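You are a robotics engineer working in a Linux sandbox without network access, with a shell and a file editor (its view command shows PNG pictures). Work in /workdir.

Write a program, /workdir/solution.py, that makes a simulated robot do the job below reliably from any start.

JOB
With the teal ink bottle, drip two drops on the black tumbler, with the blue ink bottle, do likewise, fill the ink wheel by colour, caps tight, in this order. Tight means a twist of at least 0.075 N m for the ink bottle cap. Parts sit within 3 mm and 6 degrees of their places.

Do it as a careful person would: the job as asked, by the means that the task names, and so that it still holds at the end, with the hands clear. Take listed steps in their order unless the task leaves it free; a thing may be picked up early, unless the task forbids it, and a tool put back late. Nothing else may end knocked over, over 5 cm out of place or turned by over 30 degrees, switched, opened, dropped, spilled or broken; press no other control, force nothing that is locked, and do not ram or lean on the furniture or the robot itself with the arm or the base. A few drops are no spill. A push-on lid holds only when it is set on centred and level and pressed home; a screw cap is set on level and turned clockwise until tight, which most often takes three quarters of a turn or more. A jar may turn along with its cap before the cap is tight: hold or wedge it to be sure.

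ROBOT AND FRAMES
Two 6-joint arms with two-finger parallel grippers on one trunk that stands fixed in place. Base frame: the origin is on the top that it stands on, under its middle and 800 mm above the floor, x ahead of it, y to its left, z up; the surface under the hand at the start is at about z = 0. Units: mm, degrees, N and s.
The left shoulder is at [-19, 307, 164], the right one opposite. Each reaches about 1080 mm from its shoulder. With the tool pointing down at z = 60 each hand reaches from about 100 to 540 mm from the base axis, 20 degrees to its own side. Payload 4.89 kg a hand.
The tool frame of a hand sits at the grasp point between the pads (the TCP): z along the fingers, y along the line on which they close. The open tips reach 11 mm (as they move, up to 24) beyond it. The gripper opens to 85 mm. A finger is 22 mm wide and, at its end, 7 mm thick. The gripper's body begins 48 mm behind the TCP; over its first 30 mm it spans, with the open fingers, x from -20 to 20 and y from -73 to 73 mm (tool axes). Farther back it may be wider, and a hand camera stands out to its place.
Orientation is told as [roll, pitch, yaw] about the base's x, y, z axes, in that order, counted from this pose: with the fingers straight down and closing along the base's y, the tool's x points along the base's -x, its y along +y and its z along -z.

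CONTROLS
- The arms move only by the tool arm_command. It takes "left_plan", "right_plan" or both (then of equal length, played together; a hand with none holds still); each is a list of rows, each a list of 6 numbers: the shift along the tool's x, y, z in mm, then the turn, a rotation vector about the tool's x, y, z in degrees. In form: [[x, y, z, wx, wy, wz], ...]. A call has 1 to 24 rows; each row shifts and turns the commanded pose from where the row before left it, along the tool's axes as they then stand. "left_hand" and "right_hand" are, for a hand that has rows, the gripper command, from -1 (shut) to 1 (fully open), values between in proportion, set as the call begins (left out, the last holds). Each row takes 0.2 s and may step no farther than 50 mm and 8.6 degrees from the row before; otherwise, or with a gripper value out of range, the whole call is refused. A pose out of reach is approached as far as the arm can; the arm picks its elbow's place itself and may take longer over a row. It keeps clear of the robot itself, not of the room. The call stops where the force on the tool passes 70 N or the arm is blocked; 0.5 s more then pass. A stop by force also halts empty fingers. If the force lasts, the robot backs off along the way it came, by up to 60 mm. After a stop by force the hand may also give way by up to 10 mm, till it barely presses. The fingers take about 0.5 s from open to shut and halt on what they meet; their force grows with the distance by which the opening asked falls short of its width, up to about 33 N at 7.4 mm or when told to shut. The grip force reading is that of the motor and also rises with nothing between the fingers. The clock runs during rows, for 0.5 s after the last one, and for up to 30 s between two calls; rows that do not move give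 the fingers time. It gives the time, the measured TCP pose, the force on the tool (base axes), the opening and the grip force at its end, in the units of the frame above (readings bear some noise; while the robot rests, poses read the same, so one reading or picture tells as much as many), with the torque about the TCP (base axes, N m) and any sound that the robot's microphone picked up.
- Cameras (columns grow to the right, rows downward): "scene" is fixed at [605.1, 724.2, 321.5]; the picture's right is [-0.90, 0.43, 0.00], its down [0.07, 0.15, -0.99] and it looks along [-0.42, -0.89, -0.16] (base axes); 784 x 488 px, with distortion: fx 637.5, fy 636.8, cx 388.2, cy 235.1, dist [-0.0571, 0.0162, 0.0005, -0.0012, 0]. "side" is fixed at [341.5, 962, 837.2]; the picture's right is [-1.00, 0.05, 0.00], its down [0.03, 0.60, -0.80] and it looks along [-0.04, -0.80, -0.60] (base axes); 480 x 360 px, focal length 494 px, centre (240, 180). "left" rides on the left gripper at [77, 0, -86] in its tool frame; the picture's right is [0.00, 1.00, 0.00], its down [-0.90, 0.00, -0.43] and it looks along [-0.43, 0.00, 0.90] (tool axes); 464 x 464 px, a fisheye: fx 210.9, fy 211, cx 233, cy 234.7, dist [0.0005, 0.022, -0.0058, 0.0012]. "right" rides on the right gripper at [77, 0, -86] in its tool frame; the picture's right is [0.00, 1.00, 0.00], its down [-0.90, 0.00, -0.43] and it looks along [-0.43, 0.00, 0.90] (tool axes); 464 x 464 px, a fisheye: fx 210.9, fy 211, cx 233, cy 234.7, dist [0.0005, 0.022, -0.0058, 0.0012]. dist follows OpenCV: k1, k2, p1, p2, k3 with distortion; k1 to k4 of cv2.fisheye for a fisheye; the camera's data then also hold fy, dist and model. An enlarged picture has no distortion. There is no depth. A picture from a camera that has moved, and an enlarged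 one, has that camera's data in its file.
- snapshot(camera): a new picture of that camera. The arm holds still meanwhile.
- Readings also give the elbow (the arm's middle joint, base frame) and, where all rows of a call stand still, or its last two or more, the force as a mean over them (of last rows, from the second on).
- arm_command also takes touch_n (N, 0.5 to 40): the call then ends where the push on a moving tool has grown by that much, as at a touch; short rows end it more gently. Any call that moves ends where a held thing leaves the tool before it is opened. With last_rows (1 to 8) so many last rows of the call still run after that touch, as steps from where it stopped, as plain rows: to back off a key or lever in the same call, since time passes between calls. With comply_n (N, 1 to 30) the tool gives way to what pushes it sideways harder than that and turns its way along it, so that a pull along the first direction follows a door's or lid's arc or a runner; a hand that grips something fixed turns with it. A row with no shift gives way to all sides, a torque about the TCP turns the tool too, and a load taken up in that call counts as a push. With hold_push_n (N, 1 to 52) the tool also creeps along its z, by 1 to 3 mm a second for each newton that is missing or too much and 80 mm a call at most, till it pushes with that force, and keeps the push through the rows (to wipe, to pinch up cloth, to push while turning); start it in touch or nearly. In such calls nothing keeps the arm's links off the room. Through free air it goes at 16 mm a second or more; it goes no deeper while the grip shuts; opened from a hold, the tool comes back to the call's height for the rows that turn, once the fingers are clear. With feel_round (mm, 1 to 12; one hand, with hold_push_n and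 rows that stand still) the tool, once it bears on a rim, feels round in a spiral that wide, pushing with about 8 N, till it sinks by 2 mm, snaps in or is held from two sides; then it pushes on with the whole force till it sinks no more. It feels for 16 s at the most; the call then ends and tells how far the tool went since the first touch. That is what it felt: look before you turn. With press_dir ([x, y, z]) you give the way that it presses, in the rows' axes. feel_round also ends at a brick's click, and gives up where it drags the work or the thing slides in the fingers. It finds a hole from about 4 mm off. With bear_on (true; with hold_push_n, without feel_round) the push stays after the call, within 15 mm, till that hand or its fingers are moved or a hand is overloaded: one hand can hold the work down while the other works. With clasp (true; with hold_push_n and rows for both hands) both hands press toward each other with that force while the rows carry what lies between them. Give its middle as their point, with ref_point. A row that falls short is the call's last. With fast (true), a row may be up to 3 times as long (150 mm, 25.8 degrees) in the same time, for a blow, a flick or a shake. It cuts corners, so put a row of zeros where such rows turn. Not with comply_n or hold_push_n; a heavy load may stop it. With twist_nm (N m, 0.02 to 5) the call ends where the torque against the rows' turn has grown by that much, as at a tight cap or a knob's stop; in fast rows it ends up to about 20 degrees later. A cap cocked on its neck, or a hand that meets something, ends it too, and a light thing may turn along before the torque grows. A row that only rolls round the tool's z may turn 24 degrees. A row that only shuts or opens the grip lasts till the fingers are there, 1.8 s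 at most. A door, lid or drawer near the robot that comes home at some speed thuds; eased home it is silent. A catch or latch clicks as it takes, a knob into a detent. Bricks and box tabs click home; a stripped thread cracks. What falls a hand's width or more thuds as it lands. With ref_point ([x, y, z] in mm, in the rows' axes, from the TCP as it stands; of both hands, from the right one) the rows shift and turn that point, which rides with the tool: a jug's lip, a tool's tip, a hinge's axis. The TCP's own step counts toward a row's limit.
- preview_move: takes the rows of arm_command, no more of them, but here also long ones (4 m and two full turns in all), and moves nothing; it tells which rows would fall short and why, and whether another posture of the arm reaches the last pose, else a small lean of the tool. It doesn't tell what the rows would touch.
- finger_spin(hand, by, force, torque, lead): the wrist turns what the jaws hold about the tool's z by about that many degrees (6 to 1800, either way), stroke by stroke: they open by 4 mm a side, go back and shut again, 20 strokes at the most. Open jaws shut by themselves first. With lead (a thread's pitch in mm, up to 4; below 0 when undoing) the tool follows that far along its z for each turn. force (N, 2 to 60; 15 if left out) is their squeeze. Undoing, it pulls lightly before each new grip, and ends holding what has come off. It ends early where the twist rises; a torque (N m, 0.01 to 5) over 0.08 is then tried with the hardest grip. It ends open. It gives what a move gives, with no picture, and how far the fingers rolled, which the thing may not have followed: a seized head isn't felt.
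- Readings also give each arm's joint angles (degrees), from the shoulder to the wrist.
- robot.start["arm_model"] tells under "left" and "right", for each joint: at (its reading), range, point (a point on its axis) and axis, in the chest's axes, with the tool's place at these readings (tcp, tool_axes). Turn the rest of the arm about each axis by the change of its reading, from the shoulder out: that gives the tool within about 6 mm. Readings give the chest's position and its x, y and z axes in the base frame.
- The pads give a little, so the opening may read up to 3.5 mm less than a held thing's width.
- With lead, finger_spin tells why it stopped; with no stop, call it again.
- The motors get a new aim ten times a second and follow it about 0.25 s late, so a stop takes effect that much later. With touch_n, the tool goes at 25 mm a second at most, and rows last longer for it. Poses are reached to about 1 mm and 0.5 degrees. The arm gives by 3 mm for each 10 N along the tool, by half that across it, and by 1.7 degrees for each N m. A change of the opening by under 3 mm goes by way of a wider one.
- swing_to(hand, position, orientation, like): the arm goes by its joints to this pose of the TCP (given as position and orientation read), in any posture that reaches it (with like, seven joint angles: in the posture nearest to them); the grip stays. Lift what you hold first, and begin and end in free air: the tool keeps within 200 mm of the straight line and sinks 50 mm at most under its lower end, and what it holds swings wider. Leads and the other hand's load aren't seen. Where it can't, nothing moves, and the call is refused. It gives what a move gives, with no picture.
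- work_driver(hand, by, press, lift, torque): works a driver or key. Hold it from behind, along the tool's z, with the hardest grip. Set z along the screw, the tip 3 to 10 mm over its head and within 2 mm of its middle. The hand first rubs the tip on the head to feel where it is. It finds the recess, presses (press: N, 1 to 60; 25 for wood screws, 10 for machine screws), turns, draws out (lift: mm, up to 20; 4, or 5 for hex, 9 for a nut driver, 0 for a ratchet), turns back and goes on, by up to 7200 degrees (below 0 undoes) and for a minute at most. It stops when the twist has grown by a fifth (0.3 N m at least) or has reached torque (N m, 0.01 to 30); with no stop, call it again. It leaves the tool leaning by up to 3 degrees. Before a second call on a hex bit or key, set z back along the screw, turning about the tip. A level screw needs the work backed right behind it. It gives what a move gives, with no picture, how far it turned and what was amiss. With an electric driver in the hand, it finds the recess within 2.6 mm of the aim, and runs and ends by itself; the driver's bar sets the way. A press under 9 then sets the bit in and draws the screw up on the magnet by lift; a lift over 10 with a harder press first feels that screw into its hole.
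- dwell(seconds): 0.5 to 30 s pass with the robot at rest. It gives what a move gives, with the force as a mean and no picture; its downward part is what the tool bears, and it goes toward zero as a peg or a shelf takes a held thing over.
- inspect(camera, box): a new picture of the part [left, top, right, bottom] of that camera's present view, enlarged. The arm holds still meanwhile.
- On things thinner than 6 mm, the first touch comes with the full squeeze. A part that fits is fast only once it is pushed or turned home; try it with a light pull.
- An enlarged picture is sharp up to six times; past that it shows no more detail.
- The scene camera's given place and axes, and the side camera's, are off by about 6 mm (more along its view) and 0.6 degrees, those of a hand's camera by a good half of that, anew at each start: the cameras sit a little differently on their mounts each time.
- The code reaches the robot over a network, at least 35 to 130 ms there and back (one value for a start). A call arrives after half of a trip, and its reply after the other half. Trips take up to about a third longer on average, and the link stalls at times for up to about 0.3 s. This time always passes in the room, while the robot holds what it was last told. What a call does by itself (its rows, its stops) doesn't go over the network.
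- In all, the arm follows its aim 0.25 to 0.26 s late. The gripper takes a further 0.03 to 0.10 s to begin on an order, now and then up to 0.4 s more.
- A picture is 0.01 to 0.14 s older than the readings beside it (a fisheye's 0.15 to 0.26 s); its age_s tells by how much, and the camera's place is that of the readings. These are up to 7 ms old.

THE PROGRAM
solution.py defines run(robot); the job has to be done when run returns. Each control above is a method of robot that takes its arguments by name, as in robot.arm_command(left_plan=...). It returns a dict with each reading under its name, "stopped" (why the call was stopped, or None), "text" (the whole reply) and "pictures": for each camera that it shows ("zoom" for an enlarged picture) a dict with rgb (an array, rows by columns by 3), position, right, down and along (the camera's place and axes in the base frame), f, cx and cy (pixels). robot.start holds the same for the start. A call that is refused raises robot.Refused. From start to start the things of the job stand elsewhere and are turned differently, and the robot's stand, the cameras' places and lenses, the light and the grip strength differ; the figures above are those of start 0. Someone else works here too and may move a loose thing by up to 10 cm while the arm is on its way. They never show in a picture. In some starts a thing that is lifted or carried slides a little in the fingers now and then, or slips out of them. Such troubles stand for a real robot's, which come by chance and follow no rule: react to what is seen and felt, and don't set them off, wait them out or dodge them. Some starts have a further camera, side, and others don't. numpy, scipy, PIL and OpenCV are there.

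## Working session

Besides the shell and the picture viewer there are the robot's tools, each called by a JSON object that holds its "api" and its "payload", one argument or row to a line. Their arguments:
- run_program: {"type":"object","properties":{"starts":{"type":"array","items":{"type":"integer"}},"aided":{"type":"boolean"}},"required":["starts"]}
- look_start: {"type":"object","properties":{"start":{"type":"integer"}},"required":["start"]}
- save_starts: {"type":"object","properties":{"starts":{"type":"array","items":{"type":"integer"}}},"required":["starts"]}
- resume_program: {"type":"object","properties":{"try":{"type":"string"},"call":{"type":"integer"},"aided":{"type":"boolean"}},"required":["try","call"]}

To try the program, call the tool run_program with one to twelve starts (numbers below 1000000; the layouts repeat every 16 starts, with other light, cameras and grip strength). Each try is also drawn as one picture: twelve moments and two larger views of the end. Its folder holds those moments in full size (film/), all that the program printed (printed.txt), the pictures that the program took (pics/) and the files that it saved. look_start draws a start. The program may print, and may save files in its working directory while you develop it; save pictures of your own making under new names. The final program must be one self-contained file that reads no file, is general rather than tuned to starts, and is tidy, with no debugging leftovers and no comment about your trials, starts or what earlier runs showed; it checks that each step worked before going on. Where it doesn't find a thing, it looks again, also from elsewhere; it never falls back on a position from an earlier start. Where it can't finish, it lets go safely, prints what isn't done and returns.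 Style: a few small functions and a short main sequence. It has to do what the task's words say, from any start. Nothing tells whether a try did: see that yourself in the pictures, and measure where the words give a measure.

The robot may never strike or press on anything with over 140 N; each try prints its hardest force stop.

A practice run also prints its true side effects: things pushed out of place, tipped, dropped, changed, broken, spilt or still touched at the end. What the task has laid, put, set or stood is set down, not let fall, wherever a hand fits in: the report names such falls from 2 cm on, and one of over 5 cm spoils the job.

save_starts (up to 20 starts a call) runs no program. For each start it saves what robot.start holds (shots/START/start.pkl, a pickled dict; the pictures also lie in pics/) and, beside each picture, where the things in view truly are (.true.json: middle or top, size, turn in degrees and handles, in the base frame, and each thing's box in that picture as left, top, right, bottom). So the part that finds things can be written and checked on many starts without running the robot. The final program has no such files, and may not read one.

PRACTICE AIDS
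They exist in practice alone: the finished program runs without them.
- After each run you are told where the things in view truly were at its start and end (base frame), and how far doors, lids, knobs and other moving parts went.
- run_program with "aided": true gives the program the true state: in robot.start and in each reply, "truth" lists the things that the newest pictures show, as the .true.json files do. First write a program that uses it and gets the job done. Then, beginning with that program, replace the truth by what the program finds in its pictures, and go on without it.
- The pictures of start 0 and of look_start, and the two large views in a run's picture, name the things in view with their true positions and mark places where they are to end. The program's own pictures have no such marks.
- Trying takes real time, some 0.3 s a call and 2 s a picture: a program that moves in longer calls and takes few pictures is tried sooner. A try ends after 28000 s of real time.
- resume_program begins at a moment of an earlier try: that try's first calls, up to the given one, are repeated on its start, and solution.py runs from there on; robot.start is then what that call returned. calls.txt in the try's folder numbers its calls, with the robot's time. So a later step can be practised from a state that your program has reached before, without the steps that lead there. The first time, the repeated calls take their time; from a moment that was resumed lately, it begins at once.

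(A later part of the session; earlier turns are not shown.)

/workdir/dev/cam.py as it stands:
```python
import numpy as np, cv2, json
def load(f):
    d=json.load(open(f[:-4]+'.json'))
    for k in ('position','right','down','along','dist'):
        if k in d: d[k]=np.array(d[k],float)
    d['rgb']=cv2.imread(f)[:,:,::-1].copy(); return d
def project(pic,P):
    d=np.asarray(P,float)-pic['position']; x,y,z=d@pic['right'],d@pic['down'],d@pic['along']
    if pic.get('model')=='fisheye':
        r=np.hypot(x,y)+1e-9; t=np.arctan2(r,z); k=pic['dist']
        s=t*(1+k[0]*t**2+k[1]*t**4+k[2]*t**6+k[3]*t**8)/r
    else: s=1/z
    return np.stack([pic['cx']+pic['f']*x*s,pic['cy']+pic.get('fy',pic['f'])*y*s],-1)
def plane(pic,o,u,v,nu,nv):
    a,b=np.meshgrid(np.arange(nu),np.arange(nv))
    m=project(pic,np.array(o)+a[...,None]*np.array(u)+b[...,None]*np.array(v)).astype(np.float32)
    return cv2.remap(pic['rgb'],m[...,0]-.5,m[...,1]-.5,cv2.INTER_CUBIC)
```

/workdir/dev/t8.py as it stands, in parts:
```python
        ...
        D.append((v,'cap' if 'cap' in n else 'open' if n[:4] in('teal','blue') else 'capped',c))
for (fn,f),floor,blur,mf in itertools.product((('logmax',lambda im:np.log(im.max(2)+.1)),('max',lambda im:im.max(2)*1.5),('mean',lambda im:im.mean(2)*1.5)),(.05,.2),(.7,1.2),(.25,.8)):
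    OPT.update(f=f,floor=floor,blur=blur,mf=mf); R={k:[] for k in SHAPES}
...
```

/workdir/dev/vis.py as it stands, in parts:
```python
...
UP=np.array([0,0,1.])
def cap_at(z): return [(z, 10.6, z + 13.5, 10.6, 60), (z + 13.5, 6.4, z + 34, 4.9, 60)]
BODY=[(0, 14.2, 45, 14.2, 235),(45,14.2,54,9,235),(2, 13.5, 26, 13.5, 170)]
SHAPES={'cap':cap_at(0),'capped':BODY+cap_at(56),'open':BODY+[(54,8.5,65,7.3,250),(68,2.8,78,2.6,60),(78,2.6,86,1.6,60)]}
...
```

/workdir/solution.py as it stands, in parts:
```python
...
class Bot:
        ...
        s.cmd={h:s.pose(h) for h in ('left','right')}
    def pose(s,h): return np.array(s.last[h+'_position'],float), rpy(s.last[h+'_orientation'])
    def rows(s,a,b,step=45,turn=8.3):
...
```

View /workdir/view/a.png

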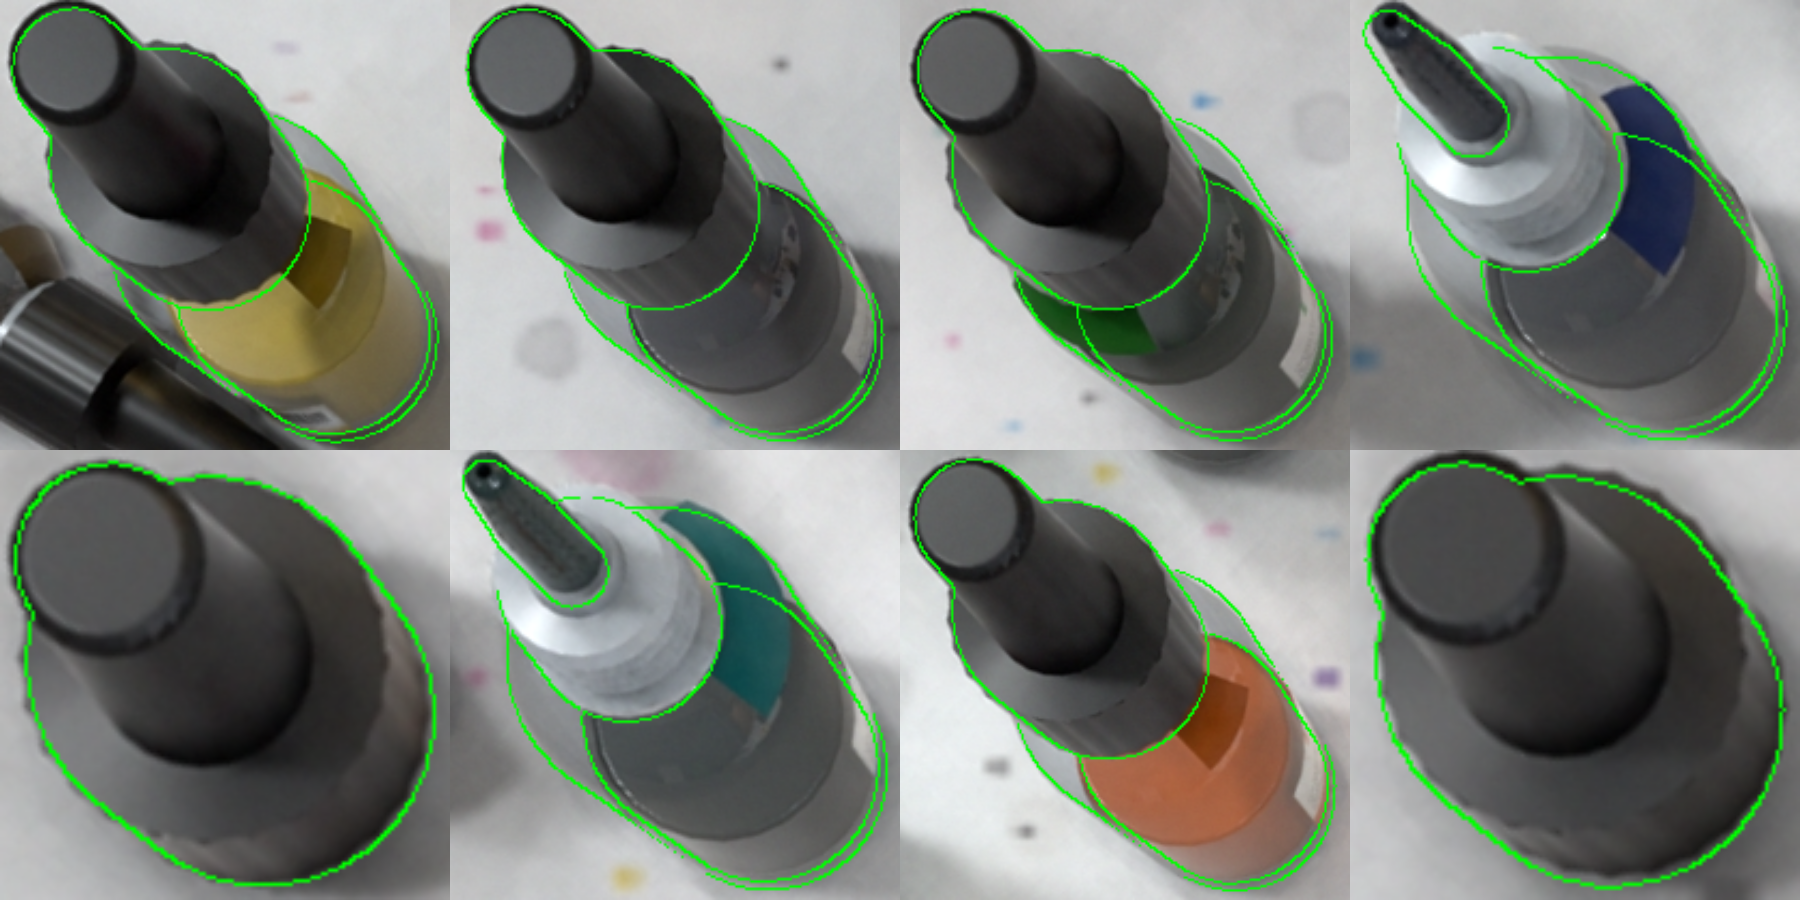

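```bash
cd /workdir; python3 - <<'EOF'
s=open('dev/vis.py').read()
s=s.replace("[(z, 10.6, z + 13.5, 10.6, 60), (z + 13.5, 6.4, z + 34, 4.9, 60)]","[(z, 10.6, z + 13.5, 10.6, 95), (z + 13.5, 6.4, z + 33.7, 4.9, 55),(z+34,3.9,z+34,3.9,95)]")
s=s.replace("(0, 14.2, 45, 14.2, 235),(45,14.2,54,9,235),(2, 13.5, 26, 13.5, 170)","(0, 14.2, 43, 14.2, 230),(43,14.2,54,9,230),(2, 13.5, 26, 13.5, 170),(26,13.5,26,13.5,120)")
open('dev/vis.py','w').write(s)
s=open('dev/t8.py').read()
s=s.replace("(.05,.2),(.7,1.2),(.25,.8)","(.04,.08),(.7,1.),(.25,.8)")
open('dev/t8.py','w').write(s)
EOF
python3 dev/t8.py
```

```text
logmax 0.04 0.7 0.25 cap q0.76 m0.28 [-0.13 -0.04  0.28  0.16] | capped q0.42 m0.02 [-0.22 -0.17  0.4   0.35] | open q0.59 m0.16 [-0.12  0.15  0.36  0.21]
logmax 0.04 0.7 0.8 cap q0.79 m0.31 [-0.15 -0.06  0.28  0.16] | capped q0.47 m0.04 [-0.25 -0.21  0.4   0.33] | open q0.62 m0.17 [-0.24  0.14  0.34  0.21]
logmax 0.04 1.0 0.25 cap q0.76 m0.27 [-0.11 -0.02  0.29  0.17] | capped q0.44 m-0.00 [-0.21 -0.16  0.41  0.35] | open q0.64 m0.17 [-0.02  0.25  0.37  0.25]
logmax 0.04 1.0 0.8 cap q0.79 m0.29 [-0.12 -0.03  0.29  0.17] | capped q0.48 m0.02 [-0.24 -0.19  0.41  0.33] | open q0.67 m0.18 [-0.14  0.17  0.33  0.22]
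logmax 0.08 0.7 0.25 cap q0.67 m0.33 [-0.15 -0.06  0.28  0.15] | capped q0.40 m0.10 [-0.24 -0.19  0.39  0.33] | open q0.51 m0.17 [-0.16  0.17  0.33  0.21]
logmax 0.08 0.7 0.8 cap q0.71 m0.36 [-0.16 -0.07  0.28  0.16] | capped q0.44 m0.12 [-0.26 -0.22  0.4   0.34] | open q0.55 m0.19 [-0.24  0.16  0.35  0.21]
logmax 0.08 1.0 0.25 cap q0.66 m0.30 [-0.12 -0.02  0.28  0.17] | capped q0.40 m0.08 [-0.23 -0.17  0.4   0.33] | open q0.54 m0.17 [-0.1   0.24  0.32  0.25]
logmax 0.08 1.0 0.8 cap q0.69 m0.33 [-0.13 -0.04  0.28  0.17] | capped q0.44 m0.10 [-0.26 -0.2   0.4   0.34] | open q0.57 m0.18 [-0.2   0.18  0.35  0.21]
max 0.04 0.7 0.25 cap q0.74 m0.28 [-0.14 -0.06  0.28  0.16] | capped q0.40 m-0.00 [-0.22 -0.19  0.4   0.33] | open q0.58 m0.14 [-0.07  0.19  0.35  0.23]
max 0.04 0.7 0.8 cap q0.78 m0.30 [-0.15 -0.07  0.28  0.16] | capped q0.46 m0.04 [-0.25 -0.21  0.4   0.33] | open q0.62 m0.15 [-0.22  0.14  0.34  0.22]
max 0.04 1.0 0.25 cap q0.74 m0.27 [-0.11 -0.02  0.29  0.17] | capped q0.42 m-0.02 [-0.2  -0.15  0.4   0.33] | open q0.63 m0.16 [0.03 0.27 0.33 0.26]
max 0.04 1.0 0.8 cap q0.77 m0.29 [-0.12 -0.03  0.28  0.17] | capped q0.47 m0.01 [-0.23 -0.18  0.41  0.33] | open q0.66 m0.16 [-0.12  0.18  0.33  0.23]
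max 0.08 0.7 0.25 cap q0.64 m0.31 [-0.15 -0.07  0.28  0.15] | capped q0.38 m0.07 [-0.24 -0.2   0.39  0.32] | open q0.50 m0.15 [-0.15  0.18  0.33  0.21]
max 0.08 0.7 0.8 cap q0.68 m0.33 [-0.17 -0.08  0.28  0.16] | capped q0.42 m0.10 [-0.26 -0.22  0.4   0.33] | open q0.54 m0.16 [-0.23  0.16  0.35  0.22]
max 0.08 1.0 0.25 cap q0.62 m0.27 [-0.12 -0.03  0.28  0.17] | capped q0.38 m0.05 [-0.21 -0.16  0.39  0.33] | open q0.53 m0.15 [-0.03  0.29  0.32  0.25]
max 0.08 1.0 0.8 cap q0.66 m0.30 [-0.13 -0.04  0.28  0.17] | capped q0.42 m0.08 [-0.24 -0.18  0.4   0.32] | open q0.56 m0.14 [-0.15  0.18  0.34  0.22]
mean 0.04 0.7 0.25 cap q0.74 m0.28 [-0.15 -0.06  0.28  0.16] | capped q0.46 m0.08 [-0.23 -0.19  0.4   0.33] | open q0.60 m0.15 [-0.06  0.24  0.34  0.26]
mean 0.04 0.7 0.8 cap q0.78 m0.30 [-0.16 -0.07  0.28  0.16] | capped q0.51 m0.11 [-0.25 -0.21  0.4   0.32] | open q0.63 m0.16 [-0.19  0.16  0.33  0.23]
mean 0.04 1.0 0.25 cap q0.74 m0.27 [-0.11 -0.02  0.28  0.17] | capped q0.49 m0.06 [-0.19 -0.14  0.4   0.34] | open q0.64 m0.16 [0.03 0.3  0.33 0.26]
mean 0.04 1.0 0.8 cap q0.77 m0.29 [-0.12 -0.03  0.28  0.17] | capped q0.53 m0.08 [-0.21 -0.16  0.4   0.33] | open q0.67 m0.16 [-0.11  0.19  0.33  0.23]
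mean 0.08 0.7 0.25 cap q0.65 m0.31 [-0.16 -0.07  0.28  0.15] | capped q0.42 m0.13 [-0.23 -0.2   0.4   0.32] | open q0.51 m0.16 [-0.08  0.25  0.28  0.25]
mean 0.08 0.7 0.8 cap q0.69 m0.34 [-0.17 -0.08  0.28  0.16] | capped q0.47 m0.15 [-0.26 -0.22  0.4   0.33] | open q0.55 m0.16 [-0.23  0.17  0.35  0.22]
mean 0.08 1.0 0.25 cap q0.63 m0.28 [-0.13 -0.03  0.28  0.17] | capped q0.43 m0.11 [-0.19 -0.15  0.41  0.33] | open q0.54 m0.16 [-0.03  0.3   0.32  0.25]
mean 0.08 1.0 0.8 cap q0.66 m0.30 [-0.13 -0.04  0.28  0.17] | capped q0.47 m0.13 [-0.21 -0.16  0.41  0.33] | open q0.57 m0.15 [-0.15  0.2   0.34  0.22]
```

```bash
mkdir -p /workdir/src; cd /workdir; cat > src/a_head.py <<'EOF'
"""Drip teal and blue ink on the tumbler, fill the ink wheel by colour and screw the caps tight.

The left arm does the work and its hand camera does the looking; the right arm is folded away.
Units are mm, degrees, N and s, in the base frame.
"""
from dataclasses import dataclass
from functools import partial

import cv2
import numpy as np
from numpy.linalg import norm
from scipy import ndimage
from scipy.optimize import least_squares, linear_sum_assignment
from scipy.spatial.transform import Rotation

UP = np.array([0.0, 0.0, 1.0])
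STILL = [0.0] * 6

HUES = dict(red=356, orange=20, yellow=46, green=122, teal=180, blue=226, purple=268, pink=332)
COLOURS = [*HUES, "white"]
DROPS = 2

# Things are stacks of cones: (height, radius, height, radius, grey level).
CAP_SEAT = 56
CAP = [(0, 10.6, 13.5, 10.6, 95), (13.5, 6.4, 33.7, 4.9, 55), (34, 3.9, 34, 3.9, 95)]
BODY = [(0, 14.2, 43, 14.2, 230), (43, 14.2, 54, 9, 230), (2, 13.5, 26, 13.5, 170),
        (26, 13.5, 26, 13.5, 120)]
SHAPES = {
    "cap": CAP,
    "capped": BODY + [(a + CAP_SEAT, ra, b + CAP_SEAT, rb, grey) for a, ra, b, rb, grey in CAP],
    "open": BODY + [(54, 8.5, 65, 7.3, 250), (68, 2.8, 78, 2.6, 60), (78, 2.6, 86, 1.6, 60)],
}
TUMBLER_RADIUS = 37.5
WHEEL_RADIUS, WELL_CIRCLE, WELL_RIM, WELL_FLOOR = 76, 57, 26, 12

YAWS = np.arange(-200, 91, 10)  # what the left wrist allows all over the table
STATIONS = [((300, 120, 260), 0), ((260, -110, 230), 0), ((260, -330, 230), 30),
            ((370, -320, 230), -180), ((370, -100, 230), -180), ((370, 120, 260), -180)]


class Trouble(Exception):
    """A step went wrong; it may be tried again after a new look at the table."""


@dataclass(eq=False)
class Thing:
    """A bottle or a loose cap: the middle of its underside and the direction of its axis."""
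    shape: str
    foot: np.ndarray
    axis: np.ndarray
    colour: str = None

    @property
    def radius(self):
        return SHAPES[self.shape][0][1]

    @property
    def length(self):
        return SHAPES[self.shape][-1][2]

    @property
    def stands(self):
        return self.axis[2] > 0.5

    def at(self, height):
        return self.foot + height * self.axis


# ---------------------------------------------------------------- geometry

def heading(degrees):
    angle = np.radians(degrees)
    return np.stack([np.cos(angle), np.sin(angle), 0 * angle], -1)


def bearing(vector):
    return np.degrees(np.arctan2(vector[1], vector[0]))


def wrap(degrees):
    return (degrees + 180) % 360 - 180


def level(point, z):
    return np.array([point[0], point[1], z], float)


def apart(a, b):
    """Distance seen from above."""
    return norm(np.subtract(a, b)[..., :2], axis=-1)


def tool_axes(orientation, roll=0):
    """The tool's axes as columns, for an orientation as read and a further roll about its z."""
    turn = Rotation.from_euler("xyz", orientation, degrees=True)
    return (turn * Rotation.from_euler("YZ", [180, roll], degrees=True)).as_matrix()


def grid(centre, half, step):
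    """A level square of points; rows run along x and columns along y."""
    n = round(half / step)
    x, y = np.mgrid[-n:n + 1, -n:n + 1] * step
    return np.dstack([x, y, 0 * x]) + centre


def rows_through(poses):
    """The rows of arm_command that lead through a list of (position, axes)."""
    return [[*map(float, a.T @ (q - p)),
             *map(float, Rotation.from_matrix(a.T @ b).as_rotvec(degrees=True))]
            for (p, a), (q, b) in zip(poses, poses[1:])]


EOF
cat > src/b_vision.py <<'EOF'
# ---------------------------------------------------------------- pictures

class View:
    """A picture of the hand camera, whose pose is corrected by the error of its mount."""

    def __init__(self, picture, mount):
        axes = np.array([picture["right"], picture["down"], picture["along"]], float).T
        self.picture = picture
        self.eye = picture["position"] + axes @ mount[:3]
        self.axes = axes @ Rotation.from_rotvec(mount[3:], degrees=True).as_matrix()

    def pixel(self, points):
        lens = self.picture
        x, y, z = np.moveaxis((points - self.eye) @ self.axes, -1, 0)
        scale = 1 / np.maximum(z, 1e-3)
        if lens.get("model") == "fisheye":
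            off_axis = np.hypot(x, y) + 1e-9
            angle = np.arctan2(off_axis, z)
            scale = angle * np.polyval([*lens["dist"][::-1], 1], angle ** 2) / off_axis
        return np.stack([lens["cx"] + lens["f"] * x * scale,
                         lens["cy"] + lens.get("fy", lens["f"]) * y * scale], -1)

    def colours(self, points):
        """What is seen at a two-dimensional array of points; the table is about (1, 1, 1)."""
        where = (self.pixel(points) - 0.5).astype(np.float32)
        return cv2.remap(self.picture["rgb"], where, None, cv2.INTER_LINEAR,
                         borderMode=cv2.BORDER_REPLICATE)

    def cast(self, points, z):
        """Where the lines of sight through the points meet the height z."""
        rays = points - self.eye
        return self.eye + rays * (z - self.eye[2]) / rays[..., 2:]


def balanced(picture):
    """The picture with its colours divided by that of its bright, grey parts."""
    rgb = np.asarray(picture["rgb"], np.float32)
    grey = rgb.min(2)
    table = np.median(rgb[grey >= 0.7 * np.percentile(grey, 90)], 0)
    return dict(picture, rgb=rgb / np.maximum(table, 1))


def edges(image, faint, blur=0.7):
    """Gradients of about unit length, and shorter where they are faint."""
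    slope = np.dstack(np.gradient(cv2.GaussianBlur(image.astype(np.float32), (0, 0), blur)))
    return slope / np.sqrt((slope ** 2).sum(2, keepdims=True) + faint ** 2)


def agreement(seen, drawn):
    """For each shift of the drawn edges, the share of them that is seen."""
    return cv2.matchTemplate(seen, drawn, cv2.TM_CCORR) / norm(drawn, axis=2).sum()


def peak(scores, step):
    """The best of a square of scores, and its shift from the middle."""
    inner = scores[1:-1, 1:-1]
    i, j = np.add(np.unravel_index(inner.argmax(), inner.shape), 1)
    fine = [np.clip((c - a) / (4 * b - 2 * a - 2 * c + 1e-9), -1, 1)
            for a, b, c in (scores[i - 1:i + 2, j], scores[i, j - 1:j + 2])]
    return float(scores[i, j]), level((np.add([i, j], fine) - len(scores) // 2) * step, 0)


def best(scored):
    return max(scored, key=lambda entry: entry[0])


def hue_votes(rgb):
    """For each pixel the index in COLOURS that it speaks for, or -1."""
    hue, saturation, value = np.moveaxis(cv2.cvtColor(rgb, cv2.COLOR_RGB2HSV), -1, 0)
    nearest = abs(wrap(hue[..., None] - list(HUES.values()))).argmin(-1)
    white = np.where((saturation < 0.15) & (value > 0.75), len(HUES), -1)
    return np.where((saturation > 0.35) & (saturation * value > 0.1), nearest, white)


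# ---------------------------------------------------------------- bottles and caps in pictures

def likeness(view, thing, reach, step):
    """How well the thing's outline fits the view, for each shift of it within reach."""
    across = np.cross(thing.axis, [1, 0, 0] if thing.stands else UP)
    rim = heading(np.arange(0, 360, 12))[:, :2] @ [across, np.cross(thing.axis, across)]
    parts = SHAPES[thing.shape]
    outlines = [view.cast(np.r_[thing.at(a) + ra * rim, thing.at(b) + rb * rim],
                          thing.at(thing.length - 15)[2]) for a, ra, b, rb, _ in parts]
    low, high = np.min(outlines, (0, 1)), np.max(outlines, (0, 1))
    middle, n = (low + high) / 2, int((high - low).max() / 2 / step) + 5
    sketch = np.full((2 * n + 1, 2 * n + 1), 255, np.uint8)
    for outline, part in zip(outlines, parts):
        corners = np.int32(((outline - middle)[:, 1::-1] / step + n) * 16 + 0.5)
        cv2.fillConvexPoly(sketch, cv2.convexHull(corners), part[4], cv2.LINE_AA, 4)
    seen = view.colours(grid(middle, (n + round(reach / step)) * step, step)).mean(2)
    return agreement(edges(seen, 0.055), edges(np.log(np.float32(sketch)), 0.8))


def fit_thing(views, thing, reach, step, turns=(0,)):
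    """The score and the pose of the best fit near a guess; a lying thing is also turned."""
    fits = []
    for turn in turns:
        axis = UP if thing.stands else heading(bearing(thing.axis) + turn)
        foot = thing.at(thing.length / 2) - axis * thing.length / 2
        guess = Thing(thing.shape, foot, axis, thing.colour)
        score, shift = peak(np.mean([likeness(v, guess, reach, step) for v in views], 0), step)
        guess.foot = foot + shift
        fits.append((score, guess))
    return best(fits)


def nearest_views(views, point):
    return sorted(views, key=lambda view: apart(view.eye, point))[:4]


def standing_guesses(views):
    """(score, thing) for whatever on the table looks like a standing bottle or cap."""
    xs, ys, half, step = range(90, 600, 60), range(-510, 200, 60), 30, 1.25

    def tile(shape, foot):
        return np.mean([likeness(view, Thing(shape, foot, UP), half, step)[:-1, :-1]
                        for view in nearest_views(views, foot)], 0)

    guesses = []
    for shape in SHAPES:
        scores = np.block([[tile(shape, level((x, y), 0)) for y in ys] for x in xs])
        for cell in np.argwhere((scores == ndimage.maximum_filter(scores, 25)) & (scores > 0.2)):
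            foot = level(cell * step + [xs[0] - half, ys[0] - half], 0)
            guesses.append((scores[tuple(cell)], Thing(shape, foot, UP)))
    return guesses


# ---------------------------------------------------------------- wheel and tumbler in pictures

def rim_centres(pose):
    """The middles of the wells' rims, for a wheel at (x, y, turn)."""
    turns = pose[2] + np.arange(len(COLOURS)) * 360 / len(COLOURS)
    return level(pose, WELL_RIM) + WELL_CIRCLE * heading(turns)


def rim_edges(view, centre, half, step):
    chroma = np.ptp(view.colours(grid(level(centre, WELL_RIM), half, step)), axis=2)
    return edges(np.log(chroma + 0.17), 0.05 + 0.05 * step, 1.2)


def rim_sketch(centres, half, step):
    radius = apart(grid(0, half, step)[:, :, None], centres).min(2)
    outer, inner = (np.clip((edge - radius) / step + 0.5, 0, 1) for edge in (18.6, 16))
    return edges(outer - 0.4 * inner, 5)


def rough_wheel(views, near, reach):
    """The score and the pose (x, y, turn) of the wheel, in the view that shows it best."""
    sketches = {turn: rim_sketch(rim_centres([0, 0, turn]), 81, 1.5) for turn in range(0, 40, 2)}
    fits = []
    for view in views:
        seen = rim_edges(view, near, 81 + reach, 1.5)
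        for turn, sketch in sketches.items():
            score, shift = peak(agreement(seen, sketch), 1.5)
            fits.append((score, level(near + shift, turn)))
    return best(fits)


def seen_rims(view, pose, reach):
    """Where each rim is seen, and a weight that is zero for a hidden one."""
    sketch, centres = rim_sketch(np.zeros((1, 3)), 21, 0.3), rim_centres(pose)
    scores, shifts = zip(*(peak(agreement(rim_edges(view, centre, 21 + reach, 0.3), sketch), 0.3)
                           for centre in centres))
    return centres + shifts, np.clip(np.array(scores) - 0.25, 0, None) * 2


def exact_wheel(view, rough):
    rims, weights = seen_rims(view, rough, 3)
    if np.count_nonzero(weights) < 3:
        raise Trouble("too little of the wheel is in sight")
    return least_squares(lambda pose: ((rim_centres(pose) - rims).T * weights).ravel(), rough,
                         loss="soft_l1", f_scale=0.1).x


def rim_colours(view, pose):
    """The share of each well's rim (rows) that has each of COLOURS (columns)."""
    points = rim_centres(pose)[:, None] + 17.2 * heading(np.arange(0, 360, 5))
    return (hue_votes(view.colours(points))[..., None] == range(len(COLOURS))).mean(1)


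def fit_mount(views, pose):
    """The camera's error on its mount and the wheel's pose that make all views agree."""
    sights = []
    for view in views:
        rims, weights = seen_rims(view, level(rough_wheel([view], pose, 30)[1], pose[2]), 6)
        sights.append((view.picture, (rims - view.eye) @ view.axes, weights))

    def misses(x):
        errors = [x[3:6] * 0.2]
        for picture, rays, weights in sights:
            view = View(picture, x[:6])
            rims = view.cast(view.eye + rays @ view.axes.T, WELL_RIM)
            errors.append(((rims - rim_centres(x[6:])).T[:2] * weights).ravel())
        return np.concatenate(errors)

    fit = least_squares(misses, np.r_[np.zeros(6), pose], loss="soft_l1", f_scale=0.2)
    log("mount", fit.x, fit.fun.std(), [w.sum() for *_, w in sights])  #DEV
    if fit.fun.std() > 0.4 or min(np.count_nonzero(weights) for *_, weights in sights) < 6:
        raise Trouble("the views of the wheel do not agree")
    return fit.x[:6], fit.x[6:]


def dark_space(views, step=4):
    """A block of points over the table, and which of them all views but one show as dark."""
    points = np.array([grid([340, -60, z], 540, step)[60:-60] for z in range(8, 170, 8)])
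    brightness = np.sort([[view.colours(layer).min(2) for layer in points] for view in views], 0)
    return points, brightness[-2] < 0.35


def find_tumbler(points, dark):
    """The two ends of the tumbler's axis: it is the largest dark bar of its width in mid-air."""
    bars = []
    for layer, mask in zip(points[6:], dark[6:]):
        mask = ndimage.binary_opening(ndimage.binary_fill_holes(mask), iterations=5)
        labels, count = ndimage.label(mask)
        for patch in (layer[labels == i + 1] for i in range(count)):
            spread, axes = np.linalg.eigh(np.cov(patch.T))
            width, length = np.sqrt(12 * spread[1:])
            if abs(width / 2 - TUMBLER_RADIUS) < 10 and 150 < length < 300:
                bars.append((len(patch), patch.mean(0) + np.outer([-0.5, 0.5], length * axes[:, 2])))
    if not bars:
        raise Trouble("the tumbler is not in sight")
    return best(bars)[1]


EOF
cat > src/c_hand.py <<'EOF'
# ---------------------------------------------------------------- the arms

class Hand:
    """The left hand and its camera. A pose is a position and the angles (yaw, tilt, roll)."""

    def __init__(self, robot):
        self.robot, self.reading = robot, robot.start
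        self.angles = np.array([robot.start["left_orientation"][2], 0.0, 0.0])
        self.mount = np.zeros(6)
        self.lens = robot.start["pictures"]["left"]
        self.lens_pose = self.position, self.axes

    @property
    def position(self):
        return np.array(self.reading["left_position"], float)

    @property
    def axes(self):
        return tool_axes(self.reading["left_orientation"])

    @property
    def width(self):
        return self.reading["left_width"]

    def play(self, rows, width=None, **options):
        """Run rows; tell whether a touch or twist that was asked for ended them."""
        if width is not None:
            options["left_hand"] = float(np.clip(width / 42.5 - 1, -1, 1))
        for first in range(0, len(rows), 24):
            self.reading = self.robot.arm_command(left_plan=rows[first:first + 24], **options)
            stop = self.reading["stopped"]
            if stop and "asked" not in stop and "feel_round" not in options:
                raise Trouble(stop)
            if stop:
                return True
        return False

    def move(self, *legs, stride=45, **options):
        """Go through legs of (position, angles) in straight lines, resting at each corner."""
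        poses, angles = [(self.position, self.axes)], self.angles
        for goal, goal_angles in legs:
            start, turn = poses[-1][0], np.subtract(goal_angles, angles)
            turn_rows = abs(turn).sum() / 7.5
            count = int(max(norm(goal - start) / stride, turn_rows)) + 1
            for share in [*np.arange(1, count + 1) / count, 1]:
                yaw, tilt, roll = angles + share * turn
                poses.append((start + share * (goal - start), tool_axes([0, tilt, yaw], roll)))
            angles = angles + turn
        self.angles = angles
        return self.play(rows_through(poses), **options)

    def travel(self, goal, angles, height, **options):
        """Rise to a safe height, cross over and come down to the goal."""
        height = max(height, goal[2], self.position[2])
        self.move((level(self.position, height), self.angles), (level(goal, height), angles),
                  (goal, angles), **options)

    def settle(self, goal, within=0.25):
        for _ in range(4):
            if apart(goal, self.position) > within or abs(goal[2] - self.position[2]) > 1:
                self.move((goal, self.angles))

    def sink(self, z, force=3):
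        """Go straight down; tell whether something was touched on the way."""
        return self.move((level(self.position, z), self.angles), stride=5, touch_n=force)

    def rise(self, z, **options):
        self.move((level(self.position, max(z, self.position[2])), self.angles), **options)

    def grip(self, width):
        self.play([STILL], width)

    def glance(self):
        picture = self.robot.snapshot(camera="left")["pictures"]["left"]
        return View(balanced(picture), self.mount)

    def look(self, point, half):
        """An enlarged picture of what lies within half mm of the point."""
        position, axes = self.lens_pose
        lens = View(self.lens, self.mount)
        point = position + axes @ self.axes.T @ (point - self.position)
        size = half * self.lens["f"] / norm(point - lens.eye)
        middle = np.clip(lens.pixel(point), size, len(self.lens["rgb"]) - size)
        box = [int(edge) for edge in (*(middle - size), *(middle + size))]
        picture = self.robot.inspect(camera="left", box=box)["pictures"]["zoom"]
        return View(balanced(picture), self.mount)


def right_pose(start, joints):
    """The right tool's position and axes for these joint angles, in the chest's axes."""
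    model = start["arm_model"]["right"]
    position, axes = np.array(model["tcp"], float), np.array(model["tool_axes"], float).T
    for j in reversed(range(len(joints))):
        turn = Rotation.from_rotvec(np.multiply(model["axis"][j], joints[j] - model["at"][j]),
                                    degrees=True).as_matrix()
        position, axes = turn @ (position - model["point"][j]) + model["point"][j], turn @ axes
    return position, axes


def park_right_arm(robot):
    """Fold the right arm away; its shoulder turns off the table before its upper arm moves."""
    joints = [np.array(robot.dwell(seconds=0.5)["right_joint angles"], float)]
    turned = [max(joints[0][0], 0), *joints[0][1:]]
    for goal in (turned, [10, -40, 0, 70, 30, 90, 0], [60, -45, 0, 70, 25, 90, 0]):
        joints += list(np.linspace(joints[-1], goal, int(abs(goal - joints[-1]).max() / 3) + 2)[1:])
    rows = rows_through([right_pose(robot.start, angles) for angles in joints])
    for first in range(0, len(rows), 24):
        if robot.arm_command(right_plan=rows[first:first + 24])["stopped"]:
            raise Trouble("the right arm was stopped")


EOF
cat > dev/wrap.py <<'EOF'

# ---- DEV
import pickle, base64, json, time as _time
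np.set_printoptions(suppress=True, linewidth=220, precision=2)
_LOG = []
def log(*a):
    with open('log.txt', 'a') as f:
        print(*[round(float(x), 2) if isinstance(x, (float, np.floating)) else np.array(x) if isinstance(x, list) and x and isinstance(x[0], (float, np.floating)) else x for x in a], file=f)
class Spy:
    def __init__(s, r, n=0): s.r = r; s.start = r.start; s.Refused = r.Refused; s.n = n; s.truth = {}; s.note(r.start)
    def note(s, o):
        if 'truth' in o:
            with open('truth.jsonl', 'a') as f: print(json.dumps([s.n, o['truth']]), file=f)
            s.truth = o['truth']
    def __getattr__(s, name):
        def call(**k):
            o = getattr(s.r, name)(**k); s.n += 1; s.note(o)
            k = {a: len(b) if a.endswith('plan') else round((b + 1) * 42.5, 1) if a.endswith('_hand') else b for a, b in k.items()}
            if 'left_position' in o:
                log('  #%d' % s.n, name[:5], ' '.join('%s=%s' % (a.replace('left_', ''), b) for a, b in k.items()), 't', o['time_s'], o['left_position'], o['left_orientation'], 'F', o['left_force'], 'M', o['left_moment'][2], 'w', o['left_width'], 'g', o['left_grip_force'], 'q7', o['left_joint angles'][6], 'STOP ' + str(o['stopped'])[:150] if o['stopped'] else '', {a: b for a, b in o.items() if not a.startswith(('left', 'right', 'chest', 'stopped')) and a not in ('text', 'pictures', 'truth', 'time_s', 'arm_model')} or '')
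            else: log('  #%d' % s.n, name)
            return o
        return call
EOF
cat > dev/e22.py <<'EOF'
def run(robot):
    robot=Spy(robot)
    hand=Hand(robot)
    hand.travel(np.array([400,0,300.]),(0,0,0),300)
    park_right_arm(robot)
    views=[]
    for p,yaw in STATIONS:
        hand.move((np.array(p),(yaw,0,0))); views.append(hand.glance())
    score,pose=rough_wheel(views,np.array([350,-150,0]),350); log(score,pose)
    V=[]
    for yaw,off,z in ((-180,[0,60,0],160),(-90,[-60,0,0],240),(0,[0,60,0],160),(90,[-60,0,0],160)):
        hand.move((level(pose,z)+off,(yaw,0,0))) if V else hand.travel(level(pose,z)+off,(yaw,0,0),200)
        V.append(hand.look(level(pose,WELL_RIM),95))
    hand.mount,pose=fit_mount(V,pose)
    log(rim_colours(View(V[-1].picture,hand.mount),pose).max(1),rim_colours(View(V[-1].picture,hand.mount),pose).argmax(1))
    np.save('mount.npy',np.r_[hand.mount,pose])
    views=[View(v.picture,hand.mount) for v in views]
    try: log(find_tumbler(*dark_space(views)))
    except Trouble as e: log(e)
    G=sorted(standing_guesses(views),key=lambda g:-(g[0]-.12*(g[1].shape=='cap')))
    keep=[]
    for s,t in G:
        if all(apart(t.foot,k.foot)>22 for _,k in keep) and len(keep)<16: keep.append((s,t)); log(s,t.shape,t.foot)
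    for s,t in sorted(keep[:12],key=lambda g:g[1].foot[1]):
        if t.shape!='cap' and s>.35:
            hand.travel(level(t.foot,200)+77*heading(70),(70,0,0),200)
            log('look',t.foot)
            hand.look(t.at(50),25)
    for i in range(3):
        g=np.array([300+20*i,-200+30*i,190.]); hand.move((g,(30*i,0,0))); log('goal',g); hand.settle(g,.15)
EOF
cat > dev/build.sh <<'EOF'
#!/bin/bash
cd /workdir
if [ "$1" = final ]; then cat src/*.py | grep -v '#DEV' > solution.py; else cat src/*.py dev/wrap.py "$@" > solution.py; fi
python3 -c "import ast;ast.parse(open('/workdir/solution.py').read())"; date
EOF
chmod +x dev/build.sh; dev/build.sh dev/e22.py
```

```text
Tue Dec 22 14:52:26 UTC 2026
```

{"api": "run_program", "payload": {
  "starts": [28,17],
  "aided": true
}}

```text
start 28: the program ran to its end; ended at 87 s after 57 calls; force stops 0; side effects: none; picture: runs/020_start28/film.png
truly, at the start (base frame, mm): teal ink bottle middle [215.0, -200.0, 43.0], turned -72.0 degrees; black tumbler middle [350.0, 135.0, 96.0], turned 0.0 degrees; blue ink bottle middle [206.0, -254.0, 43.0], turned -70.0 degrees; red ink bottle middle [297.0, -142.0, 43.0], turned -142.0 degrees; orange ink bottle middle [274.0, -198.0, 43.0], turned -85.0 degrees; yellow ink bottle middle [345.0, -324.0, 43.0], turned -14.0 degrees; green ink bottle middle [290.0, -264.0, 43.0], turned -96.0 degrees; purple ink bottle middle [207.0, -316.0, 43.0], turned -89.0 degrees; pink ink bottle middle [238.0, -409.0, 13.0], turned -93.0 degrees; white ink bottle middle [232.0, -142.0, 43.0], turned -84.0 degrees; ink bottle cap middle [167.0, -173.0, 17.0], turned -91.0 degrees; ink bottle cap middle [157.0, -229.0, 17.0], turned -90.0 degrees; ink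 bottle cap middle [297.0, -142.0, 73.0], turned -142.0 degrees; heat gun switch middle [368.0, -563.0, 49.0], slid to 0.0 (shut 0.0, open 16.0); white tumbler middle [675.0, -439.0, 285.0], turned -90.0 degrees; ink bottle cap middle [232.0, -142.0, 73.0], turned -84.0 degrees
truly, at the end (base frame, mm): teal ink bottle middle [215.0, -200.0, 43.0], turned -72.0 degrees; black tumbler middle [350.0, 135.0, 96.0], turned 179.0 degrees; blue ink bottle middle [206.0, -254.0, 43.0], turned -70.0 degrees; red ink bottle middle [297.0, -142.0, 43.0], turned -142.0 degrees; orange ink bottle middle [274.0, -198.0, 43.0], turned -85.0 degrees; yellow ink bottle middle [345.0, -324.0, 43.0], turned -14.0 degrees; green ink bottle middle [290.0, -264.0, 43.0], turned -96.0 degrees; purple ink bottle middle [207.0, -316.0, 43.0], turned -89.0 degrees; pink ink bottle middle [238.0, -409.0, 13.0], turned -93.0 degrees; white ink bottle middle [232.0, -142.0, 43.0], turned -84.0 degrees; ink bottle cap middle [167.0, -173.0, 17.0], turned -91.0 degrees; ink bottle cap middle [157.0, -229.0, 17.0], turned -90.0 degrees; ink bottle cap middle [297.0, -142.0, 73.0], turned -142.0 degrees; ink bottle cap middle [274.0, -198.0, 73.0], turned -85.0 degrees; ink bottle cap middle [232.0, -142.0, 73.0], turned -84.0 degrees; ink bottle cap middle [290.0, -264.0, 73.0], turned -96.0 degrees
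truly, parts that move: heat gun switch slides from 0 (shut) to 16 (open) mm: 0 at the start, 0 to 0 on the way, 0 at the end; drive socket turns from 0 (shut) to 360 (open) degrees: 598.7 at the start, 598.7 to 599.5 on the way, 599.5 at the end

start 17: the program ran to its end; ended at 95 s after 60 calls; force stops 0; side effects: none; picture: runs/020_start17/film.png
truly, at the start (base frame, mm): teal ink bottle middle [226.0, -184.0, 43.0], turned -64.0 degrees; black tumbler middle [350.0, 135.0, 96.0], turned 0.0 degrees; blue ink bottle middle [212.0, -242.0, 43.0], turned -76.0 degrees; red ink bottle middle [305.0, -138.0, 43.0], turned 169.0 degrees; orange ink bottle middle [290.0, -211.0, 43.0], turned -80.0 degrees; yellow ink bottle middle [347.0, -312.0, 43.0], turned -107.0 degrees; green ink bottle middle [419.0, -337.0, 43.0], turned -70.0 degrees; purple ink bottle middle [237.0, -315.0, 43.0], turned -82.0 degrees; pink ink bottle middle [163.0, -322.0, 43.0], turned -93.0 degrees; white ink bottle middle [192.0, -119.0, 43.0], turned -79.0 degrees; ink bottle cap middle [174.0, -164.0, 17.0], turned -83.0 degrees; ink bottle cap middle [166.0, -212.0, 17.0], turned -96.0 degrees; ink bottle cap middle [299.0, -397.0, 73.0], turned -106.0 degrees; ink bottle cap middle [347.0, -312.0, 73.0], turned -107.0 degrees; ink bottle cap middle [237.0, -315.0, 73.0], turned -82.0 degrees; ink bottle cap middle [419.0, -337.0, 73.0], turned -70.0 degrees
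truly, at the end (base frame, mm): teal ink bottle middle [226.0, -184.0, 43.0], turned -64.0 degrees; black tumbler middle [350.0, 135.0, 96.0], turned 0.0 degrees; blue ink bottle middle [212.0, -242.0, 43.0], turned -76.0 degrees; red ink bottle middle [305.0, -138.0, 43.0], turned 169.0 degrees; orange ink bottle middle [290.0, -211.0, 43.0], turned -80.0 degrees; yellow ink bottle middle [347.0, -312.0, 43.0], turned -107.0 degrees; green ink bottle middle [419.0, -337.0, 43.0], turned -70.0 degrees; purple ink bottle middle [237.0, -315.0, 43.0], turned -82.0 degrees; pink ink bottle middle [163.0, -322.0, 43.0], turned -93.0 degrees; white ink bottle middle [192.0, -119.0, 43.0], turned -79.0 degrees; ink bottle cap middle [174.0, -164.0, 17.0], turned -83.0 degrees; ink bottle cap middle [166.0, -212.0, 17.0], turned -96.0 degrees; ink bottle cap middle [305.0, -138.0, 73.0], turned 169.0 degrees; ink bottle cap middle [290.0, -211.0, 73.0], turned -80.0 degrees; ink bottle cap middle [192.0, -119.0, 73.0], turned -79.0 degrees; ink wheel middle [416.0, -200.0, 13.0], turned -90.0 degrees
```

```bash
cd /workdir; cat runs/020_start28/log.txt | cut -c1-200
```

```text
  #1 arm_c plan=7 t 2.0 [400.8  -0.3 300.3] [0. 0. 0.] F [-0.8 -0.2  0.1] M -0.02 w 85.2 g 0.1 q7 36.6  
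  #2 dwell seconds=0.5 t 3.0 [400.8  -0.3 300.3] [0. 0. 0.] F [ 0.9 -0.7 -0.7] M 0.01 w 85.2 g 0.0 q7 36.6  
  #3 arm_c right_plan=24 t 8.4 [400.8  -0.3 300.3] [0. 0. 0.] F [ 1.  -0.3  0.4] M 0.0 w 85.2 g 0.0 q7 36.6  
  #4 arm_c right_plan=24 t 13.8 [400.7  -0.3 300.3] [0. 0. 0.] F [ 0.1 -0.6  0.2] M 0.01 w 85.2 g 0.2 q7 36.6  
  #5 arm_c right_plan=2 t 14.7 [400.7  -0.3 300.3] [0. 0. 0.] F [ 0.  -0.1  0. ] M -0.01 w 85.2 g 0.0 q7 36.6  
  #6 arm_c plan=5 t 16.3 [297.9 117.3 260.2] [-0.1 -0.1  0. ] F [ 0.3 -0.4  0.4] M -0.03 w 85.2 g 0.2 q7 31.4  
  #7 snapshot
  #8 arm_c plan=7 t 18.3 [ 260.  -108.9  228.1] [0.1 0.  0. ] F [-0.2  0.3  0.4] M -0.02 w 85.2 g 0.1 q7 55.6  
  #9 snapshot
  #10 arm_c plan=6 t 20.2 [ 260.5 -329.   230.1] [ 0.2  0.  30. ] F [ 0.4 -0.7 -0.4] M 0.03 w 85.2 g 0.0 q7 95.1  
  #11 snapshot
  #12 arm_c plan=24 t 25.6 [ 351.9 -321.5  231.5] [   0.2   -0.2 -143.9] F [0.9 0.4 0.3] M 0.03 w 85.2 g 0.1 q7 -85.1  
  #13 arm_c plan=6 t 27.4 [ 371.6 -319.1  231.8] [   0.3   -0.2 -179.7] F [ 0.3 -0.1  1.4] M 0.01 w 85.2 g 0.1 q7 -122.3  
  #14 snapshot
  #15 arm_c plan=6 t 29.4 [371.  -98.5 229. ] [ -0.1   0.  179.8] F [0.3 0.  0. ] M -0.01 w 85.2 g 0.0 q7 -133.9  
  #16 snapshot
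  #17 arm_c plan=6 t 31.2 [370.6 120.4 262.8] [  0.    0.  179.9] F [-0.6  0.2  0.7] M 0.01 w 85.2 g 0.0 q7 -154.2  
  #18 snapshot
0.52 [ 414.45 -199.69   20.  ]
  #19 arm_c plan=13 t 36.4 [ 413.7 -142.1  159.2] [ -0.2   0.  179.8] F [ 0.4 -0.6  0.2] M 0.02 w 85.2 g 0.0 q7 -134.0  
  #20 inspect
  #21 arm_c plan=14 t 39.8 [ 353.6 -198.4  239. ] [  0.3  -0.1 -89.8] F [ 0.  -0.1 -0.2] M 0.02 w 85.2 g 0.0 q7 -36.4  
  #22 inspect
  #23 arm_c plan=14 t 43.2 [ 415.8 -140.6  158.7] [0.  0.3 0. ] F [0.7 0.3 0.6] M -0.01 w 85.2 g 0.1 q7 45.9  
  #24 inspect
  #25 arm_c plan=14 t 46.7 [ 353.6 -199.3  160.7] [-0.2 -0.2 90.1] F [-0.4  0.5  0. ] M 0.03 w 85.2 g 0.0 q7 143.5  
  #26 inspect
mount [   0.08   -1.31   -0.95   -0.07    0.22    0.02  415.59 -199.68   20.04] 0.14 [8.32 8.71 8.78 8.22]
[1. 1. 1. 1. 1. 1. 1. 1. 1.] [3 2 1 0 8 7 6 5 4]
[[ 77.21 173.53 168.  ]
 [ 72.03 463.52 168.  ]]
0.62 capped [ 207.5  -316.25    0.  ]
0.59 capped [ 290. -265.    0.]
0.67 cap [ 166.25 -172.5     0.  ]
0.55 capped [ 273.75 -200.      0.  ]
0.51 capped [ 345.   -323.75    0.  ]
0.51 capped [ 295.  -142.5    0. ]
0.49 open [ 213.75 -201.25    0.  ]
0.58 cap [ 156.25 -228.75    0.  ]
0.44 capped [ 231.25 -141.25    0.  ]
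0.43 open [ 205.   -253.75    0.  ]
0.29 open [ 346.25 -443.75    0.  ]
0.39 cap [ 257.5  -408.75    0.  ]
0.24 open [ 473.75 -403.75    0.  ]
0.24 open [ 445. -150.    0.]
0.24 open [ 373.75 -160.      0.  ]
0.21 capped [ 517.5  -136.25    0.  ]
  #27 arm_c plan=8 t 54.5 [ 372.1 -251.4  199.1] [ 0.   0.2 69.9] F [-0.9 -1.   0.2] M 0.0 w 85.2 g 0.0 q7 124.6  
look [ 345.   -323.75    0.  ]
  #28 inspect
  #29 arm_c plan=9 t 56.9 [ 235.2 -243.6  201. ] [ 0.   0.2 70. ] F [ 0.2 -0.3 -0.4] M -0.02 w 85.2 g 0.0 q7 133.9  
look [ 207.5  -316.25    0.  ]
  #30 inspect
  #31 arm_c plan=8 t 59.1 [ 313.1 -192.5  200.7] [-0.1 -0.2 70. ] F [-0.8  0.3  0.6] M 0.0 w 85.2 g 0.0 q7 125.9  
look [ 290. -265.    0.]
  #32 inspect
  #33 arm_c plan=7 t 61.2 [ 233.1 -181.6  198. ] [ 0.   0.3 70. ] F [ 0.8  0.2 -0.6] M -0.01 w 85.2 g 0.0 q7 131.5  
look [ 205.   -253.75    0.  ]
  #34 inspect
  #35 arm_c plan=7 t 63.2 [ 239.7 -128.3  201.6] [-0.1 -0.2 70. ] F [-0.1  0.   0.5] M -0.01 w 85.2 g 0.0 q7 128.5  
look [ 213.75 -201.25    0.  ]
  #36 inspect
  #37 arm_c plan=7 t 65.3 [ 300.3 -128.6  200.3] [ 0.1 -0.2 69.9] F [ 0.1 -0.8 -0.6] M 0.0 w 85.2 g 0.0 q7 123.4  
look [ 273.75 -200.      0.  ]
  #38 inspect
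  #39 arm_c plan=7 t 67.3 [321.3 -70.7 200.5] [ 0.1  0.3 69.9] F [-0.1  0.3 -0.6] M 0.01 w 85.2 g 0.0 q7 117.8  
look [ 295.  -142.5    0. ]
  #40 inspect
  #41 arm_c plan=7 t 69.3 [258.  -68.2 198.5] [ 0.1 -0.2 69.9] F [ 0.4  0.2 -0.6] M 0.02 w 85.2 g 0.0 q7 123.2  
look [ 231.25 -141.25    0.  ]
  #42 inspect
  #43 arm_c plan=11 t 72.2 [ 300.  -200.4  190.5] [ 0.2 -0.1  0. ] F [ 0.5 -0.1 -0.1] M -0.02 w 85.2 g 0.1 q7 57.3  
goal [ 300. -200.  190.]
  #44 arm_c plan=2 t 73.1 [ 300.1 -199.3  190.7] [-0.3  0.1  0. ] F [ 0.   0.2 -0.1] M 0.02 w 85.2 g 0.1 q7 57.1  
  #45 arm_c plan=2 t 74.1 [ 300.2 -199.9  190.2] [ 0.1 -0.2  0. ] F [0.1 0.3 0. ] M 0.0 w 85.2 g 0.0 q7 57.3  
  #46 arm_c plan=2 t 75.0 [ 300.3 -199.8  190.3] [-0.3  0.1  0. ] F [-0.2  1.1 -0.4] M 0.01 w 85.2 g 0.1 q7 57.1  
  #47 arm_c plan=2 t 76.0 [ 299.3 -200.1  190.1] [ 0.1 -0.1  0. ] F [0.  0.3 0. ] M -0.02 w 85.2 g 0.0 q7 57.4  
  #48 arm_c plan=6 t 77.8 [ 320.3 -170.4  188.7] [ 0.1  0.  30.4] F [ 0.4 -0.5 -0.5] M 0.02 w 85.2 g 0.0 q7 84.6  
goal [ 320. -170.  190.]
  #49 arm_c plan=2 t 78.7 [ 319.7 -170.2  190.2] [ 0.1  0.  29.9] F [ 0.3 -0.4  0.3] M -0.02 w 85.2 g 0.1 q7 84.1  
  #50 arm_c plan=2 t 79.7 [ 319.8 -170.2  190.2] [ 0.1  0.  29.9] F [-0.6  0.   0.2] M 0.0 w 85.2 g 0.0 q7 84.1  
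  #51 arm_c plan=2 t 80.7 [ 320.2 -169.3  189.2] [ 0.1  0.  29.9] F [-0.4  0.2  0.2] M 0.01 w 85.2 g 0.1 q7 84.0  
  #52 arm_c plan=2 t 81.6 [ 319.8 -170.6  190.1] [ 0.1  0.  29.9] F [-0.5  0.4  0.9] M -0.01 w 85.2 g 0.0 q7 84.1  
  #53 arm_c plan=6 t 83.4 [ 341.1 -139.9  190.4] [-0.5  0.4 60.2] F [ 0.3  0.  -0.4] M -0.01 w 85.2 g 0.1 q7 111.1  
goal [ 340. -140.  190.]
  #54 arm_c plan=2 t 84.3 [ 339.4 -138.9  190.5] [ 0.  -0.1 60.2] F [0.1 1.1 0.3] M -0.01 w 85.2 g 0.2 q7 111.3  
  #55 arm_c plan=2 t 85.3 [ 339.8 -140.3  189.8] [ 0.1 -0.1 59.8] F [ 0.  -0.5 -0.1] M 0.02 w 85.2 g 0.0 q7 111.0  
  #56 arm_c plan=2 t 86.2 [ 339.8 -140.3  189.8] [ 0.1 -0.1 59.8] F [-0.1  0.7  0.3] M -0.03 w 85.2 g 0.0 q7 111.0  
  #57 arm_c plan=2 t 87.2 [ 339.8 -140.3  189.7] [ 0.1 -0.1 60.3] F [ 0.3 -0.3 -0.7] M -0.04 w 85.2 g 0.0 q7 111.5  
```

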